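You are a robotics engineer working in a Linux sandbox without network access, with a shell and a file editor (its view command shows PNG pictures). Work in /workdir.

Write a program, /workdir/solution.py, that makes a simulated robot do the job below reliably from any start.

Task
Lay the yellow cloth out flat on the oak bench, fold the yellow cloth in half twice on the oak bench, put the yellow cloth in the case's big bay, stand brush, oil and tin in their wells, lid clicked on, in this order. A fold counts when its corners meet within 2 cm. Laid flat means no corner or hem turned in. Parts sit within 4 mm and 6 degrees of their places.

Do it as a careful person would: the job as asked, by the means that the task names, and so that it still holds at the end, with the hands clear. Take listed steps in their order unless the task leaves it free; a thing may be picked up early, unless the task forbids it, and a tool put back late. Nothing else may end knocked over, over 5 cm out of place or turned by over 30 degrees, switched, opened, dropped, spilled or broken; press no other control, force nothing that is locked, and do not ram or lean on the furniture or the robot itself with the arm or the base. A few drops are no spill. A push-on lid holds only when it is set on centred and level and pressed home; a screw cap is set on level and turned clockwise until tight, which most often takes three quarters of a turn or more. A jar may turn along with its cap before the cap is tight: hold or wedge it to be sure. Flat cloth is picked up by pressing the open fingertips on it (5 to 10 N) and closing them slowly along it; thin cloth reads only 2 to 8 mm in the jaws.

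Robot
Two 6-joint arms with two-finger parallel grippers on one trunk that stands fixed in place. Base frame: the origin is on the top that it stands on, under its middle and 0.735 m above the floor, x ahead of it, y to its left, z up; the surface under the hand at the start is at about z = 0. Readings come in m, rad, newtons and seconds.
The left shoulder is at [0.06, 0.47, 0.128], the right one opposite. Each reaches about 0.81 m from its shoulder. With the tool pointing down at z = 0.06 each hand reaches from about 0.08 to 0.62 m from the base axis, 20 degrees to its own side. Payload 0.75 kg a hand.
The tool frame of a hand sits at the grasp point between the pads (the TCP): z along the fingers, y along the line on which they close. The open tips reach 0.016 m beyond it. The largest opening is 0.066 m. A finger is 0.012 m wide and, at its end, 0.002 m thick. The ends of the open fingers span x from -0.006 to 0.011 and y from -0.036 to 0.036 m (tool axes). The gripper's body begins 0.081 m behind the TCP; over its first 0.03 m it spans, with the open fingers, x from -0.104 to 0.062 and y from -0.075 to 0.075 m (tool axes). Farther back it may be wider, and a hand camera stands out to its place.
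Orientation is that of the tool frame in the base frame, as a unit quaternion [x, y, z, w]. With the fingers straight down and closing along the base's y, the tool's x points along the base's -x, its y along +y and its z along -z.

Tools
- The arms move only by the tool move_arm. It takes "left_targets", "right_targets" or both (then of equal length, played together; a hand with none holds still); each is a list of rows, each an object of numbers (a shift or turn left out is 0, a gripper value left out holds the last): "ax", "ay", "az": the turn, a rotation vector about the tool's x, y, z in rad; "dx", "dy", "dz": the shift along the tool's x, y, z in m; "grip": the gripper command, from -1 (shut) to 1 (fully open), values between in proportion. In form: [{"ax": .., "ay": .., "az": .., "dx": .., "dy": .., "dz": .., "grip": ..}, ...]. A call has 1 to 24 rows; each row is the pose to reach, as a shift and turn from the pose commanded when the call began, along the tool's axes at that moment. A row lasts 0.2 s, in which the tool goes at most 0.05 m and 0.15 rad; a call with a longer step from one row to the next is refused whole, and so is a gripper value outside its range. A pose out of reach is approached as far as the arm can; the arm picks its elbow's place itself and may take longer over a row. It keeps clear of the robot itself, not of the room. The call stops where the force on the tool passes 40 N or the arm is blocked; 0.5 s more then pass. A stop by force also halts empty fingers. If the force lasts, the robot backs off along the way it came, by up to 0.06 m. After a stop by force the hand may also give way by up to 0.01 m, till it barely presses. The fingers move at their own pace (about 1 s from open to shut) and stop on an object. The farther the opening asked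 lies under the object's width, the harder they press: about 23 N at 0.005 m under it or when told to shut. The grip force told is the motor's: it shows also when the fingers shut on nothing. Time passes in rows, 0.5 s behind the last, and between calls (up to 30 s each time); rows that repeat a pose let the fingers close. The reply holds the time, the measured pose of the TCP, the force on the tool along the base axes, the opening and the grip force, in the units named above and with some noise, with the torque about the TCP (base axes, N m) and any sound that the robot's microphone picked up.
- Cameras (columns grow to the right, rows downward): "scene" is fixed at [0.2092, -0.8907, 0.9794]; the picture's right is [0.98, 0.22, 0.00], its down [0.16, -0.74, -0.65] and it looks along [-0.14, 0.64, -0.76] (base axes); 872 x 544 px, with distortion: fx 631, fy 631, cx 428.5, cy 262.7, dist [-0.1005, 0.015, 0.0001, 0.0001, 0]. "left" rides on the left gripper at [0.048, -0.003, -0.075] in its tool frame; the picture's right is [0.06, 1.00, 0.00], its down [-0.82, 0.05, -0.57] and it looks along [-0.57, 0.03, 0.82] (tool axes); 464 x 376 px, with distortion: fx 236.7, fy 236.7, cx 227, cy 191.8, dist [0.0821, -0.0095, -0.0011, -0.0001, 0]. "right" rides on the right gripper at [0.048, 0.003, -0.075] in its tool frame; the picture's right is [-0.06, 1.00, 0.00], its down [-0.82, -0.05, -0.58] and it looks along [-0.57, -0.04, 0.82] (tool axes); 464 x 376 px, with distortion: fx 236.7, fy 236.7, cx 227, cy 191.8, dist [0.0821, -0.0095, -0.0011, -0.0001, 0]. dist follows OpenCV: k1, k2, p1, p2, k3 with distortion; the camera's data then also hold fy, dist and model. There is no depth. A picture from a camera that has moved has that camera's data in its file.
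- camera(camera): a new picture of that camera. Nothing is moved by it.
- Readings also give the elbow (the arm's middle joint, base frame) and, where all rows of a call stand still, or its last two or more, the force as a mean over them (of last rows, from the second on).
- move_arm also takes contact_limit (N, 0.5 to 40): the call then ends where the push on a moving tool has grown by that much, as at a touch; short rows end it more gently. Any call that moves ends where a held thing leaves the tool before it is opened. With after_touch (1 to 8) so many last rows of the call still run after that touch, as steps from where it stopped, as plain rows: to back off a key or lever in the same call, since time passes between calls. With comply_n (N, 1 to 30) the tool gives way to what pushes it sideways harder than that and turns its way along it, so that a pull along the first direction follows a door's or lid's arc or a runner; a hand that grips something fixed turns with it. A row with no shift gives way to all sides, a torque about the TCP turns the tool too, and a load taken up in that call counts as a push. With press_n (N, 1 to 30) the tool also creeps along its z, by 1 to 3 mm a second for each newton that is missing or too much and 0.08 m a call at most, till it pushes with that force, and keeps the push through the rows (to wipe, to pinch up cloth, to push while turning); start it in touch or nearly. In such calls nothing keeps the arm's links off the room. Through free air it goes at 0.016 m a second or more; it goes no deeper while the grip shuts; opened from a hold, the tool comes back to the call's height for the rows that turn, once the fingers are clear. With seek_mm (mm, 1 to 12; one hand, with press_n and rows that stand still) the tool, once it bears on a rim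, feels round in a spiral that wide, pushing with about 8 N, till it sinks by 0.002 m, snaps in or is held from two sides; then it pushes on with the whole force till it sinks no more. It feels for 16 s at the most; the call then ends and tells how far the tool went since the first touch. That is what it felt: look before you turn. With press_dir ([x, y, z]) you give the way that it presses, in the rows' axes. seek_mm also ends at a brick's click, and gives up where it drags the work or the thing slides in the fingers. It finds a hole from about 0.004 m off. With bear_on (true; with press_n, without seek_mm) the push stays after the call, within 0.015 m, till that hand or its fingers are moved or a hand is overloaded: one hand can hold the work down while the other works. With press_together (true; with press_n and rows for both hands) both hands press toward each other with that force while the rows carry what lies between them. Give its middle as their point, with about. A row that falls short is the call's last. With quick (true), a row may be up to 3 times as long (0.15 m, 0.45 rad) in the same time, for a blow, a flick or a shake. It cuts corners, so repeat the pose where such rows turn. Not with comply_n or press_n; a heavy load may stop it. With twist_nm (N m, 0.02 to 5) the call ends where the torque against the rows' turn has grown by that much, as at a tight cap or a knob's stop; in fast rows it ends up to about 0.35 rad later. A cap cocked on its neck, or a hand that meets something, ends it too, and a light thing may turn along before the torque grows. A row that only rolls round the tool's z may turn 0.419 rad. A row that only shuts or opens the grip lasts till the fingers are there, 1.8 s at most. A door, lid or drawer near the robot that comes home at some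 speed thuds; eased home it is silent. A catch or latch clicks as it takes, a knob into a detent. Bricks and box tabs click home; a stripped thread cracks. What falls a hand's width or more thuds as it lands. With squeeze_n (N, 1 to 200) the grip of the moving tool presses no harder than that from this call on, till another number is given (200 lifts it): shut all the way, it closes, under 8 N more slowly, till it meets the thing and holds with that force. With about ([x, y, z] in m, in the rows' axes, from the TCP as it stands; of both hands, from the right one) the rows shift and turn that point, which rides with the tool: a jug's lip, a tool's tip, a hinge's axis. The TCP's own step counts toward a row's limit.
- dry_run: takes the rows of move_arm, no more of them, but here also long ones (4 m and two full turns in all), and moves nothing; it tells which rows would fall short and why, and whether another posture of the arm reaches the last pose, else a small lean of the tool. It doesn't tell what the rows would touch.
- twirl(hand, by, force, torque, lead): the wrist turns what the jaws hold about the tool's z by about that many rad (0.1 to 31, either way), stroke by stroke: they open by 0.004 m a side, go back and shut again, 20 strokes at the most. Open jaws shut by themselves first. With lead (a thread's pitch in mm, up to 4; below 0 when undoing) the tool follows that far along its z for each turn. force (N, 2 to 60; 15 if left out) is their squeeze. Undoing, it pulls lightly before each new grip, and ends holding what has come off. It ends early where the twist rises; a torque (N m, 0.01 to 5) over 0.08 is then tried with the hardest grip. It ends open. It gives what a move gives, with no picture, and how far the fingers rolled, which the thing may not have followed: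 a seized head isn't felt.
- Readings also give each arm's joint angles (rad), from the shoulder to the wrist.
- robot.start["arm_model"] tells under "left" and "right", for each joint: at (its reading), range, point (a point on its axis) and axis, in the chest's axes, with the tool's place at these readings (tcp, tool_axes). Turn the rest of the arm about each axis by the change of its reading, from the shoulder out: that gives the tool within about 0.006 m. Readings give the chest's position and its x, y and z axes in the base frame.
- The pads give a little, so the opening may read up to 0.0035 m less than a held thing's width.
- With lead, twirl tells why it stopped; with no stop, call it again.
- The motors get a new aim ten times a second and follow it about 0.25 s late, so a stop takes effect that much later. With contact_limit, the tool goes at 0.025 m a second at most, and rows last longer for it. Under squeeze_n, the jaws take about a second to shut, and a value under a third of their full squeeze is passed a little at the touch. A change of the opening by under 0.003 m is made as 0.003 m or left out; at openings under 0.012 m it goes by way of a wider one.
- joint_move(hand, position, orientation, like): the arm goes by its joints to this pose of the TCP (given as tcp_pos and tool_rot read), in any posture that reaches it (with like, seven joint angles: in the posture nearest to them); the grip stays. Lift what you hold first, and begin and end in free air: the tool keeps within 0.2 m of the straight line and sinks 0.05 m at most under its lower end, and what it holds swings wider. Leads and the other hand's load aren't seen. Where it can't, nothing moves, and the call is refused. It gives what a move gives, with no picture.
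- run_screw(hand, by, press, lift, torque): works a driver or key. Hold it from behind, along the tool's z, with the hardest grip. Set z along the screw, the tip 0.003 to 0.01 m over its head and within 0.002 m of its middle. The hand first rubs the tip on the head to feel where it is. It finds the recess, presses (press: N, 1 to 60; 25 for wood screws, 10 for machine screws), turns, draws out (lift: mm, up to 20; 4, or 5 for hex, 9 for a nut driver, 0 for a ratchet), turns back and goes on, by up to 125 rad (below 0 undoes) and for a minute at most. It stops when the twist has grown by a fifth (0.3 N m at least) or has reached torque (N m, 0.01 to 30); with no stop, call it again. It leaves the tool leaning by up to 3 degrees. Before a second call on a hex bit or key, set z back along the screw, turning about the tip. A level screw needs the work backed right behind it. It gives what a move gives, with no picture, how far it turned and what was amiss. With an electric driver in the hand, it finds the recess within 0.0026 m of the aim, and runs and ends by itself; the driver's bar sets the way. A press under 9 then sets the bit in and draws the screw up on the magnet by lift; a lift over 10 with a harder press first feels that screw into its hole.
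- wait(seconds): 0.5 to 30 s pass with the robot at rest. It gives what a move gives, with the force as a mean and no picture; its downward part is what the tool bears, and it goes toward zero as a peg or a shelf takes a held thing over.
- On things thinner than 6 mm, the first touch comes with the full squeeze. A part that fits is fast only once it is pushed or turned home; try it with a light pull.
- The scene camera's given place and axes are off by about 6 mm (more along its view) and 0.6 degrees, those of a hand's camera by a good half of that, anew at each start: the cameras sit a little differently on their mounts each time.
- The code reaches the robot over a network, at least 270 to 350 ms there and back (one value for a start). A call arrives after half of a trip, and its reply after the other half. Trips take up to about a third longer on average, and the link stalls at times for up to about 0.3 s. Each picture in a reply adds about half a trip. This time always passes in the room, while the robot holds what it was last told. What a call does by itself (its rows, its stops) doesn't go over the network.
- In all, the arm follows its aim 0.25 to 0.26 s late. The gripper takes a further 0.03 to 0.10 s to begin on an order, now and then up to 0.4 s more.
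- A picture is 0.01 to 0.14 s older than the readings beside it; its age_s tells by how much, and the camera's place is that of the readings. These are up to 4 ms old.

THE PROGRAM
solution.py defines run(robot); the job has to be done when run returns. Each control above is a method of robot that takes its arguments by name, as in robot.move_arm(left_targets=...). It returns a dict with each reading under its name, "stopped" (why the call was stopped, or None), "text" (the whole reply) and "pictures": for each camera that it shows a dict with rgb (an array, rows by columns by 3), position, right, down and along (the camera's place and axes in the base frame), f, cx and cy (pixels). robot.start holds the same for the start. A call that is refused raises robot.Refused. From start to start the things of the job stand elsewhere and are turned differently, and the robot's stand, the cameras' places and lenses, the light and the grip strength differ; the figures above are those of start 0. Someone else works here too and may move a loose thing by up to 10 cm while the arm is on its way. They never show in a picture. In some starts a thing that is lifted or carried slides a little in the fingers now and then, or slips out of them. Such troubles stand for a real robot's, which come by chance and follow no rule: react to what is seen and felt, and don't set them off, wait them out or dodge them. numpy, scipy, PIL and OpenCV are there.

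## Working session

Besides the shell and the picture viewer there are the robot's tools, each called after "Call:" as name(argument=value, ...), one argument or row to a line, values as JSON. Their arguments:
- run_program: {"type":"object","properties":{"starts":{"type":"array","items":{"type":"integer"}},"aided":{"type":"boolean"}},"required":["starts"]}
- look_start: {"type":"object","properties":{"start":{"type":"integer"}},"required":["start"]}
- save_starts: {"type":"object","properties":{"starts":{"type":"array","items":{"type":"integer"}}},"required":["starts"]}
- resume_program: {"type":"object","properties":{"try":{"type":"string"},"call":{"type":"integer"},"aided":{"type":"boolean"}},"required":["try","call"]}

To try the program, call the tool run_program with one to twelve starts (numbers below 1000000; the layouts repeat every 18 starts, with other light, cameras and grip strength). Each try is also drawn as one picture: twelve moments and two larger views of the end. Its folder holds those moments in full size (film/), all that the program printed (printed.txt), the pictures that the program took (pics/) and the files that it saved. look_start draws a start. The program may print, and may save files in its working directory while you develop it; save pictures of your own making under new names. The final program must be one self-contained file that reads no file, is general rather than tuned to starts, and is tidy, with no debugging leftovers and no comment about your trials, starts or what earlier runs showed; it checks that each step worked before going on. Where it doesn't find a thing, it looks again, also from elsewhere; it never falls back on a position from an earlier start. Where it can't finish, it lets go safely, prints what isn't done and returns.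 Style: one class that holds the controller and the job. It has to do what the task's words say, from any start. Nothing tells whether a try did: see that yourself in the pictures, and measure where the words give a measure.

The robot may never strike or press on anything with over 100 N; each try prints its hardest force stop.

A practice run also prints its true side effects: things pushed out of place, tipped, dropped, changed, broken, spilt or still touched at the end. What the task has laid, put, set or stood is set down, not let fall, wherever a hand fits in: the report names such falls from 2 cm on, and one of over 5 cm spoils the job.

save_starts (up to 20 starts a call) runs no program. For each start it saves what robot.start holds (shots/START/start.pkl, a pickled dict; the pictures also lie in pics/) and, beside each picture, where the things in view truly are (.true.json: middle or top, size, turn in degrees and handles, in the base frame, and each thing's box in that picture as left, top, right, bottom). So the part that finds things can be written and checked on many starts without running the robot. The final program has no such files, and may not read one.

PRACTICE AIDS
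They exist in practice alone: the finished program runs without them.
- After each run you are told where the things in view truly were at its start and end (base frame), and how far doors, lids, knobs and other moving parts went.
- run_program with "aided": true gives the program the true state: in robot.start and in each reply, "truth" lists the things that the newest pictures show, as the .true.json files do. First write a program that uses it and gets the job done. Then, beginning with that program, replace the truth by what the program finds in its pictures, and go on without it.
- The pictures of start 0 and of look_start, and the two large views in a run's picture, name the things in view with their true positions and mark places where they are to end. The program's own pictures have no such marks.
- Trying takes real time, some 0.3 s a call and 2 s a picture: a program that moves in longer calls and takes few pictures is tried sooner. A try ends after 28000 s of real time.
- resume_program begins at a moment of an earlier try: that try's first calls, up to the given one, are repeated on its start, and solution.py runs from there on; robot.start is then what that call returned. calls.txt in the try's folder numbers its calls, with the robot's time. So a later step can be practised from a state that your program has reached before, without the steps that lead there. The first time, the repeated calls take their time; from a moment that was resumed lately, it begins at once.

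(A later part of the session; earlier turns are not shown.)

```bash
cd /workdir && wc -l dev/parts/* && cat dev/parts/00_head.py dev/parts/10_motion.py
```

```text
  252 dev/parts/00_head.py
  300 dev/parts/10_motion.py
  280 dev/parts/20_calib.py
  108 dev/parts/30_cloth_see.py
  243 dev/parts/40_cloth_do.py
  106 dev/parts/45_fold.py
  111 dev/parts/60_things_do.py
    3 dev/parts/90_work.py
 1403 total
"""Lay out and fold the cloth, then pack cloth, brush, oil and tin into the care case.

The joint readings are off by some degrees, so the program first calibrates both arms and all
cameras on the case. From then on every pose is the true pose of the middle between the fingertips.
"""
from itertools import combinations, product
from types import SimpleNamespace

import cv2
import numpy as np
from scipy.ndimage import gaussian_filter1d, map_coordinates, minimum_filter1d
from scipy.optimize import least_squares
from scipy.spatial.transform import Rotation

HANDS = ("left", "right")
UP = np.array([0.0, 0.0, 1.0])

# The robot.
TIP = np.array([0.003, 0.0, 0.016])  # middle between the fingertips, tool frame
OPEN = 0.066
FINGERS_DOWN = np.diag([-1.0, 1.0, -1.0])
VIEW_ANGLE = 0.38  # between the fingers' direction and the camera's best line of sight
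ELBOW_LIMIT = 0.555  # the bench stands in a corner: an elbow's y stays under this
# Balls (x, y, z, radius; from the fingertips, tool axes) that enclose a gripper.
GRIPPER = np.array([[0, 0, -0.014, 0.018], [0.047, 0, -0.098, 0.018], [-0.085, 0, -0.125, 0.034], [-0.04, 0, -0.135, 0.025],
                    [0, 0, -0.16, 0.04], [0, 0, -0.215, 0.045]]
                   + [[0, side * y, z, radius] for side in (1, -1) for y, z, radius in
                      ((0.022, -0.04, 0.026), (0.03, -0.075, 0.027), (0.052, -0.108, 0.028), (0.018, -0.112, 0.033))])
MAST_RADIUS = 0.05  # the trunk's mast stands on the origin
BACK_WALL = 0.61
# Spread of an arm's errors: joint offsets, base shift, turn and shift of the camera on its mount.
ARM_SPREAD = np.r_[np.radians([2, 1, 1, 3, 2, 2]), [0.005] * 3, [0.007] * 3, [0.004] * 3]
SCENE_SPREAD = np.r_[[0.012] * 3, [0.008] * 3]

# The case in its own frame: x points from the wells to the big bay.
CASE_HALF = (0.158, 0.114)
CASE_WALL, CASE_RIM, CASE_FLOOR, CASE_BLOCK = 0.004, 0.031, 0.004, 0.020
BAY_MIDDLE = np.array([0.047, 0.0, CASE_FLOOR])
WELLS = {"brush": (-0.1115, -0.068, 0.022), "oil": (-0.1115, -0.005, 0.016), "tin": (-0.1115, 0.065, 0.027)}

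# The things: radius, height, and the height and width at which the fingertips take them.
THINGS = {"brush": SimpleNamespace(radius=0.021, height=0.064, hold=0.02, width=0.042),
          "oil": SimpleNamespace(radius=0.015, height=0.080, hold=0.03, width=0.030),
          "tin": SimpleNamespace(radius=0.026, height=0.025, hold=0.018, width=0.052),
          "lid": SimpleNamespace(radius=0.0285, height=0.012, hold=0.003, width=0.057)}

# The cloth.
LAYER = 0.002  # its thickness
CLOTH_SPOT = np.array([0.29, 0.045])  # the middle of the bench, where both hands reach
MAP_RANGE = ((-0.1, 0.63), (-0.42, 0.48))  # of the bench, mapped at 1 mm
# Hand positions (x, z) that lay hanging cloth down toward the robot and away from it; the hem is dragged straight first.
LAY_NEAR = ((0.55, 0.335), (0.52, 0.3), (0.39, 0.25), (0.31, 0.19), (0.22, 0.09), (0.17, 0.025), (0.145, 0.011))
LAY_FAR = ((0.11, 0.335), (0.125, 0.3), (0.25, 0.252), (0.32, 0.19), (0.405, 0.09), (0.45, 0.025), (0.475, 0.011))
# The folds: layers held, distance between the hands, where they turn back, the cloth's width, their yaws for looking, and
# how far the left hand ends behind and to the right of the corner beneath. The first fold leaves the upper layer a little
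# to the left, because as the outer layer of the second fold it comes to lie short.
FOLDS = (SimpleNamespace(layers=1, span=0.278, back=(0.14, 0.07), width=0.305, looking=1.35, inset=(0.029, 0.004)),
         SimpleNamespace(layers=2, span=0.097, back=(0.15, -0.04), width=0.145, looking=0.8, inset=(0.009, 0.015)))


class Unfinished(Exception):
    """A step could not be done."""


def turn(vector):
    """Rotation matrix of a rotation vector."""
    return cv2.Rodrigues(np.asarray(vector, float))[0]


def turn_of(matrix):
    """Rotation vector of a rotation matrix."""
    return Rotation.from_matrix(matrix).as_rotvec()


def about_y(angle):
    c, s = np.cos(angle), np.sin(angle)
    return np.array([[c, 0, s], [0, 1, 0], [-s, 0, c]])


def about_z(angle):
    c, s = np.cos(angle), np.sin(angle)
    return np.array([[c, -s, 0], [s, c, 0], [0, 0, 1]])


def unit(vector):
    vector = np.asarray(vector, float)
    return vector / (np.linalg.norm(vector, axis=-1, keepdims=True) + 1e-12)


def norm(vector):
    return np.linalg.norm(vector, axis=-1)


def heading(vector):
    return float(np.arctan2(vector[1], vector[0]))


def along(angle):
    return np.array([np.cos(angle), np.sin(angle)])


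def wrap(angle):
    return (angle + np.pi) % (2 * np.pi) - np.pi


def at(xy, z):
    return np.array([xy[0], xy[1], z], float)


def hand_down(yaw, lean=(0.0, 0.0)):
    """Fingers down and closing across `yaw`, which the camera faces; `lean` tips them that way (rad)."""
    return turn([lean[1], -lean[0], 0.0]) @ about_z(yaw) @ FINGERS_DOWN


def hand_viewing(tip, target, yaw):
    """A hand at `tip` whose camera has `target` in the clear part of its picture, short of the fingers."""
    way = np.asarray(target) - tip
    aside = VIEW_ANGLE - np.arctan2(0.048, norm(way) + 0.091)
    return hand_down(yaw, unit(way[:2]) * np.arctan2(norm(way[:2]), -way[2])) @ about_y(aside)


def project(view, points):
    """Pixels at which a view shows points of the base frame."""
    local = (np.asarray(points, float) - view.pos) @ view.rot
    depth = np.maximum(local[..., 2], 1e-3)
    x, y = local[..., 0] / depth, local[..., 1] / depth
    r2 = np.minimum(x * x + y * y, 3.0)
    k1, k2, p1, p2, k3 = view.dist
    radial = 1 + r2 * (k1 + r2 * (k2 + r2 * k3))
    u = x * radial + 2 * p1 * x * y + p2 * (r2 + 2 * x * x)
    v = y * radial + 2 * p2 * x * y + p1 * (r2 + 2 * y * y)
    return np.stack([view.lens[0, 0] * u + view.lens[0, 2], view.lens[1, 1] * v + view.lens[1, 2]], -1)


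def on_plane(view, pixels, z):
    """Points at height z that a view shows at these pixels."""
    flat = cv2.undistortPoints(np.asarray(pixels, float).reshape(-1, 1, 2), view.lens, view.dist).reshape(-1, 2)
    rays = np.c_[flat, np.ones(len(flat))] @ view.rot.T
    return view.pos + rays * ((z - view.pos[2]) / np.minimum(rays[:, 2], -1e-3))[:, None]


def sample(image, pixels, outside=0.0):
    return map_coordinates(image, [pixels[..., 1], pixels[..., 0]], order=1, cval=outside, output=np.float32)


def in_picture(view, pixels, margin=3):
    height, width = view.rgb.shape[:2]
    return ((pixels > margin) & (pixels < [width - 1 - margin, height - 1 - margin])).all(-1)


def grid(x_range, y_range, step, z):
    """Points of a level plane as an array [ix, iy, 3]."""
    x, y = np.meshgrid(np.arange(*x_range, step), np.arange(*y_range, step), indexing="ij")
    return np.stack([x, y, np.full_like(x, z)], -1)


def disc(radius):
    return cv2.getStructuringElement(cv2.MORPH_ELLIPSE, (2 * radius + 1, 2 * radius + 1))


def edge_line(start, end, outward, count):
    """Points along a straight edge, its direction there, and the way to its outer side."""
    points = np.linspace(start, end, count)
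    return np.stack([points, np.tile(unit(np.subtract(end, start)), (count, 1)), np.tile(outward, (count, 1))])


def edge_ring(middle, radius, count):
    """The same for a level circle."""
    angles = np.linspace(0, 2 * np.pi, count, endpoint=False)
    outward = np.c_[np.cos(angles), np.sin(angles), np.zeros(count)]
    return np.stack([middle + radius * outward, np.cross(UP, outward), outward])


def find_edges(view, edges, image, reach, least, gate=None):
    """Where `image` rises most toward the outer side of each model edge point, within `reach` pixels.

    Returns which points were found, their pixels and the edge normals in the picture.
    """
    points, tangents, outward = edges
    pixels = project(view, points)
    ways = unit(project(view, points + 1e-3 * tangents) - pixels)
    normals = np.c_[-ways[:, 1], ways[:, 0]]
    normals *= np.sign(((project(view, points + 1e-3 * outward) - pixels) * normals).sum(1))[:, None]
    steps = np.arange(-reach, reach + 0.1, 0.5)
    across = normals[:, None]
    spots = pixels[:, None] + across * steps[:, None]
    rise = (sample(image, spots + across) - sample(image, spots - across)) * in_picture(view, spots)
    if gate is not None:
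        rise *= gate(spots, across)
    rows, best = np.arange(len(points)), rise.argmax(1)
    inner = np.clip(best, 1, len(steps) - 2)
    before, peak, after = (rise[rows, inner + k] for k in (-1, 0, 1))
    shift = steps[inner] + 0.5 * np.clip(0.5 * (before - after) / np.minimum(before - 2 * peak + after, -1e-6), -1, 1)
    found = (best == inner) & (peak > least) & (before > 0) & (after > 0) & ((points - view.pos) @ view.rot[:, 2] > 0.02)
    return found, pixels + normals * shift[:, None], normals


def balls(tip, rotation):
    return tip + GRIPPER[:, :3] @ rotation.T


def hands_gap(one, another):
    """Clear distance between two grippers at these poses."""
    return (norm(balls(*one)[:, None] - balls(*another)) - GRIPPER[:, 3] - GRIPPER[:, 3:]).min()


def room_gap(tip, rotation):
    """Clear distance of a gripper from the mast and from the wall behind the bench."""
    middles = balls(tip, rotation)
    return (np.minimum(norm(middles[:, :2]) - MAST_RADIUS, BACK_WALL - middles[:, 0]) - GRIPPER[:, 3]).min()


def finger_points(tip, rotation, opening):
    """Points on the outer sides of the fingers."""
    outline = np.array([[x, side * (opening / 2 + y), z] for side in (1, -1) for x in (-0.006, 0.006)
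                        for y, z in ((0.002, 0.0), (0.014, -0.011), (0.026, -0.021), (0.036, -0.03), (0.045, -0.038))])
    return tip + outline @ rotation.T


def other(hand):
    return HANDS[hand == "left"]


def map_points(cells):
    """Base-frame x, y of (row, column) cells of the bench's map."""
    return np.asarray(cells) * 0.001 + [MAP_RANGE[0][0], MAP_RANGE[1][0]]


def resample(outline, step=0.001):
    """A closed outline with evenly spaced points."""
    closed = np.vstack([outline, outline[:1]])
    run = np.r_[0, np.cumsum(norm(np.diff(closed, axis=0)))]
    even = np.arange(0, run[-1], step)
    return np.c_[np.interp(even, run, closed[:, 0]), np.interp(even, run, closed[:, 1])]


def tip_angles(outline, reach):
    """Inner angle at each point of an anticlockwise outline, between the points `reach` steps before and after."""
    ahead, behind = np.roll(outline, -reach, 0) - outline, np.roll(outline, reach, 0) - outline
    return np.arctan2(cross(ahead, behind), (ahead * behind).sum(1)) % (2 * np.pi)


def cloth_tip(point, inward, layers=1, pointed=True, opening=0.042, score=0.0):
    """A place on the cloth's outline to pinch at, with the outer finger coming down `outside` beyond it."""
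    return SimpleNamespace(point=point, inward=inward, layers=layers, pointed=pointed, opening=opening, outside=0.01,
                           score=score)


def cross(a, b):
    return a[..., 0] * b[..., 1] - a[..., 1] * b[..., 0]


class Job:
    """The controller and the job."""

    def __init__(self, robot):
< truncated lines 288-319 >
..., turn(turn_of(rotation.T @ camera_axes))),
            command=(position, rotation),
            drift=np.zeros(6),
            goal=None,
        )

    def read_tool(self, hand):
        rotation = Rotation.from_quat(self.reading[f"{hand}_tool_rot"]).as_matrix()
        return np.array(self.reading[f"{hand}_tcp_pos"]), rotation

    def forward(self, hand, angles):
        """TCP pose at these joint angles."""
        arm = self.arms[hand]
        waist = about_z(angles[0])
        upper, fore = waist @ about_y(angles[1]), waist @ about_y(angles[1] + angles[2])
        tool = fore @ about_z(angles[3]) @ about_y(angles[4]) @ about_z(angles[5])
        return arm.shoulder + np.column_stack([upper[:, 2], fore[:, 2], tool[:, 2]]) @ arm.links, tool

    def inverse(self, hand, position, rotation):
        """Joint angles for a TCP pose, elbow up and wrist unflipped."""
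        arm = self.arms[hand]
        upper, fore, tool = arm.links
        wrist = position - tool * rotation[:, 2] - arm.shoulder
        waist = heading(wrist)
        elbow = np.arccos(np.clip((wrist @ wrist - upper**2 - fore**2) / (2 * upper * fore), -1, 1))
        lift = np.arctan2(norm(wrist[:2]), wrist[2]) - np.arctan2(fore * np.sin(elbow), upper + fore * np.cos(elbow))
        rest = (about_z(waist) @ about_y(lift + elbow)).T @ rotation
        return np.array([waist, lift, elbow, np.arctan2(rest[1, 2], rest[0, 2]),
                         np.arccos(np.clip(rest[2, 2], -1, 1)), np.arctan2(rest[2, 1], -rest[2, 0])])

    def true_tool(self, hand, angles, errors):
        position, rotation = self.forward(hand, angles + errors[:6])
        return position + errors[6:9], rotation

    def pose(self, hand):
        """True pose of the fingertips."""
        position, rotation = self.true_tool(hand, self.inverse(hand, *self.read_tool(hand)), self.errors[hand])
        return position + rotation @ TIP, rotation

    def angles_for(self, hand, tip, rotation):
        """Joint readings at which the fingertips truly have this pose."""
        errors = self.errors[hand]
        return self.inverse(hand, tip - rotation @ TIP - errors[6:9], rotation) - errors[:6]

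    def slack(self, hand, tip, rotation):
        """How far (rad) this pose keeps the joints from their ends, the arm from a stretch, the elbow from the room."""
        arm = self.arms[hand]
        angles = self.angles_for(hand, tip, rotation)
        elbow = arm.shoulder[1] + arm.links[0] * np.sin(angles[0]) * np.sin(angles[1])
        return min((angles - arm.limits[:, 0]).min(), (arm.limits[:, 1] - angles).min(),
                   angles[2] - 0.3, angles[4] - 0.2, 1.7 - abs(angles[3]), (ELBOW_LIMIT - elbow) / arm.links[0] + 0.05)

    def reachable(self, hand, tip, rotation, margin=0.1):
        """This rotation, leant to or from the shoulder as far as the arm needs it to hold the fingertips there."""
        axis = np.cross(unit(at(np.asarray(tip)[:2] - self.arms[hand].shoulder[:2], 0.0)), UP)
        best = (-np.inf, rotation)
        for lean, side in product(np.arange(0, 1.0, 0.05), (1, -1)):
            leant = turn(side * lean * axis) @ rotation
            best = max(best, (self.slack(hand, tip, leant), leant), key=lambda entry: entry[0])
            if best[0] > margin:
                break
        return best[1]

    def upright(self, hand, tip, yaw, lean=(0.0, 0.0)):
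        """Fingers as nearly down as the arm can hold them there."""
        return self.reachable(hand, tip, hand_down(yaw, lean))

    def opening(self, hand):
        return self.reading[f"{hand}_opening"]

    # ------------------------------------------------------------------ motion

    def call(self, control, **arguments):
        reply = getattr(self.robot, control)(**arguments)
        if "left_tcp_pos" in reply:
            self.reading = reply
        return reply

    def between(self, hand, start, end, count):
        """`count` poses on the straight way from one pose to another; big turns follow the joints."""
        first, last = self.angles_for(hand, *start), self.angles_for(hand, *end)
        change = turn_of(start[1].T @ end[1])
        poses = []
        for share in np.arange(1, count + 1) / count:
            if abs(last[5] - first[5]) > 2.0 or norm(change) > 2.0:
                rotation = self.true_tool(hand, first + share * (last - first), self.errors[hand])[1]
            else:
                rotation = start[1] @ turn(share * change)
            poses.append((start[0] + share * (end[0] - start[0]), rotation))
        return poses

    def rows_needed(self, hand, start, end, step):
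        rotations = [start[1]] + [rotation for _, rotation in self.between(hand, start, end, 6)]
        sweep = 6 * max(norm(turn_of(a.T @ b)) for a, b in zip(rotations, rotations[1:]))
        return max(1, int(np.ceil(max(norm(end[0] - start[0]) / step, sweep / 0.125))))

    def command_for(self, hand, angles, before):
        """Pose to command so that the soft joints, coming from `before`, end at `angles`."""
        arm = self.arms[hand]
        arm.drift = np.clip(arm.drift + (angles - before) / 0.004, -1, 1)
        out = np.sin(angles[1])
        sag = np.array([0, 0.013 + 0.014 * out, 0.007, 0, 0, 0])
        friction = np.array([0.002, 0.011 + 0.007 * out, 0.005, 0.001, 0.002, 0.002])
        return self.forward(hand, angles - sag + friction * arm.drift)

    def move(self, ways, step=0.04, free=True, **options):
        """Take the hands together through waypoints: {hand: [(tip, rotation[, opening]), ...]}.

        `free` says that nothing holds the hands back, so what they end off by is fed into the next move.
        Returns why the move stopped early, or None.
        """
        poses = {hand: [self.pose(hand)] for hand in ways}
        openings = {hand: [] for hand in ways}
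        for points in zip(*ways.values()):
            ends = {hand: (np.asarray(point[0], float), point[1]) for hand, point in zip(ways, points)}
            count = max(self.rows_needed(hand, poses[hand][-1], ends[hand], step) for hand in ways)
            for hand, point in zip(ways, points):
                poses[hand] += self.between(hand, poses[hand][-1], ends[hand], count)
                openings[hand] += [point[2] if len(point) > 2 else None] * count
        commands = {}
        for hand in ways:
            angles = [self.angles_for(hand, *pose) for pose in poses[hand]]
            commands[hand] = [(*self.command_for(hand, now, before), opening)
                              for before, now, opening in zip(angles, angles[1:], openings[hand])]
            self.arms[hand].goal = poses[hand][-1]
        stopped = self.send(commands, **options)
        if free and not stopped:
            for hand in ways:
                arm = self.arms[hand]
                off = self.pose(hand)[0] - arm.goal[0]
                if norm(off) < 0.03:
                    arm.command = (arm.command[0] + 0.7 * off, arm.command[1])
        return stopped

    def send(self, commands, **options):
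        """Play commanded TCP poses {hand: [(position, rotation, opening), ...]} as rows of move_arm."""
        rows = {hand: [] for hand in commands}
        last = {hand: self.arms[hand].command for hand in commands}
        for targets in zip(*commands.values()):
            changes = {hand: (target[0] - last[hand][0], turn_of(last[hand][1].T @ target[1]))
                       for hand, target in zip(commands, targets)}
            count = max(int(max(norm(shift) / 0.048, norm(spin) / 0.145)) + 1 for shift, spin in changes.values())
            for hand, target in zip(commands, targets):
                shift, spin = changes[hand]
                rows[hand] += [(last[hand][0] + shift * k / count, last[hand][1] @ turn(spin * k / count), target[2])
                               for k in range(1, count + 1)]
                last[hand] = target[:2]
        total = len(next(iter(rows.values())))
        size = int(np.ceil(total / np.ceil(total / 22)))
        for first in range(0, total, size):
            part = {hand: rows[hand][first:first + size] for hand in rows}
            reply = self.call("move_arm", **options,
                              **{f"{hand}_targets": [self.row(hand, *row) for row in part[hand]] for hand in part})
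            for hand in part:
                self.track_command(hand, part[hand], reply)
            if reply["stopped"] or "hand out of reach" in reply["text"]:
                return reply["stopped"] or "out of reach"
        return None

    def row(self, hand, position, rotation, opening):
        origin, axes = self.arms[hand].command
        values = np.r_[axes.T @ (position - origin), turn_of(axes.T @ rotation)]
        row = dict(zip(("dx", "dy", "dz", "ax", "ay", "az"), values.tolist()))
        if opening is not None:
            row["grip"] = float(np.clip(2 * opening / OPEN - 1, -1, 1))
        return row

    def track_command(self, hand, rows, reply):
        """Keep track of the commanded pose, which the readings do not tell."""
        arm = self.arms[hand]
        if f"{hand} hand out of reach" in reply["text"]:
            arm.command = self.read_tool(hand)
        elif reply["stopped"]:
            position, rotation = self.read_tool(hand)
            corners = [arm.command] + [row[:2] for row in rows]
            passed = [(a[0] + share * (b[0] - a[0]), a[1] @ turn(share * turn_of(a[1].T @ b[1])))
                      for a, b in zip(corners, corners[1:]) for share in np.linspace(0, 1, 9)]
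            nearest = min(passed, key=lambda pose: norm(pose[0] - position) + 0.1 * norm(turn_of(pose[1].T @ rotation)))
            arm.command = nearest if norm(nearest[0] - position) < 0.02 else (position, rotation)
        else:
            arm.command = rows[-1][:2]

    def go(self, hand, *points, **options):
        """One hand through waypoints."""
        return self.move({hand: list(points)}, **options)

    def route(self, hand, start, end, height):
        """Waypoints from one pose to another: up to `height`, round the shoulder, and down."""
        shoulder = self.arms[hand].shoulder[:2]
        ways = [tip[:2] - shoulder for tip, _ in (start, end)]
        first, last = (np.array([norm(way), heading(way), max(tip[2], height)]) for way, (tip, _) in zip(ways, (start, end)))
        count = max(1, int(np.ceil(max(norm(ways[1] - ways[0]) / 0.12, abs(last[1] - first[1]) / 0.35))))
        points = []
        for (radius, angle, z), (_, turned) in zip(np.linspace(first, last, count + 1),
                                                   [start] + self.between(hand, start, end, count)):
            point = at(shoulder + radius * along(angle), z)
            points.append((point, self.reachable(hand, point, turned, 0.05)))
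        return points[int(start[0][2] > height - 0.005):len(points) - int(end[0][2] > height - 0.005)] + [end]

    def things_gap(self, tip, rotation, opening, spare=None):
        """Clear distance of a gripper from the case and from the things on the bench, but for `spare`."""
        points = np.vstack([balls(tip, rotation)[1:], finger_points(tip, rotation, opening)])
        radii = np.r_[GRIPPER[1:, 3], np.zeros(len(points) - len(GRIPPER) + 1)]
        gaps = [np.maximum(norm(points[:, :2] - foot[:2]) - THINGS[name].radius, points[:, 2] - foot[2] - THINGS[name].height)
                for name, foot in self.feet.items() if name != spare]
        if self.case is not None:
            local = np.abs((points - at(self.case, 0.0)) @ about_z(self.case[2]))
            outside = (local[:, :2] - CASE_HALF).max(1)
            gaps.append(np.minimum(np.maximum(np.abs(outside + CASE_WALL / 2) - CASE_WALL / 2, points[:, 2] - CASE_RIM),
                                   np.maximum(outside, points[:, 2] - CASE_FLOOR)))
        return min(((gap - radii).min() for gap in gaps), default=1.0)

    def way_gap(self, hand, points):
        """Least clearance of a hand, once under way, along these waypoints."""
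        there = self.pose(other(hand))
        poses = [self.pose(hand)]
        for point in points:
            poses += self.between(hand, poses[-1], point, 3)
        return min(min(hands_gap(pose, there) - 0.01, room_gap(*pose), self.things_gap(*pose, OPEN),
                       self.slack(hand, *pose) + 0.01) for pose in poses[1:])

    def travel(self, hand, tip, rotation, opening=None, height=0.14, **options):
        """One hand to a pose, over whatever stands on the bench and round the other hand."""
        start, end = self.pose(hand), (np.asarray(tip, float), rotation)
        way = self.route(hand, start, end, height)
        gap = self.way_gap(hand, way)
        wanted = min(0.012, self.way_gap(hand, [start]), hands_gap(end, self.pose(other(hand))) - 0.01,
                     room_gap(*end), self.things_gap(*end, OPEN)) - 0.003
        for reach, rise, angle in product((0.07, 0.14), (0.02, 0.1), np.arange(8) * np.pi / 4):
            if gap >= wanted:
                break
            shift = at(reach * along(angle), rise)
            leave, arrive = (start[0] + shift, start[1]), (end[0] + shift, end[1])
            for detour in ([leave] + self.route(hand, leave, end, height), self.route(hand, start, arrive, height) + [end]):
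                gap, way = max((gap, way), (self.way_gap(hand, detour), detour), key=lambda entry: entry[0])
        if gap < wanted:
            self.note("tight way", hand, round(gap, 3), start[0], end[0], np.min([[hands_gap(p, self.pose(other(hand))), room_gap(*p), self.things_gap(*p, OPEN), self.slack(hand, *p)] for p in way], axis=0), self.angles_for(hand, *start), self.angles_for(hand, *end))
        return self.go(hand, *[(*point, opening) for point in way], **options)

    def settle(self, *hands, within=0.001, tries=3):
        """Trim the hands onto their goals."""
        for _ in range(tries):
            off = [hand for hand in hands if norm(self.pose(hand)[0] - self.arms[hand].goal[0]) > within]
            if not off:
                return
            self.move({hand: [self.arms[hand].goal] for hand in off})

    def set_jaws(self, hands, openings, **options):
        """Run the jaws through these openings while the hands keep their commanded poses."""
        return self.send({hand: [(*self.arms[hand].command, opening) for opening in openings] for hand in hands},
                         **options)

    def sync(self, hand):
        """Make the commanded pose known by a joint move to where the hand is."""
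        arm = self.arms[hand]
        position, rotation = self.read_tool(hand)
        joints = np.insert((self.inverse(hand, position, rotation) - arm.zero) * arm.signs, 2, 0.0)
        try:
            self.call("joint_move", hand=hand, position=position.tolist(),
                      orientation=Rotation.from_matrix(rotation).as_quat().tolist(), like=joints.tolist())
        except self.robot.Refused:
            pass
        arm.command = (position, rotation)
        arm.goal = self.pose(hand)
```

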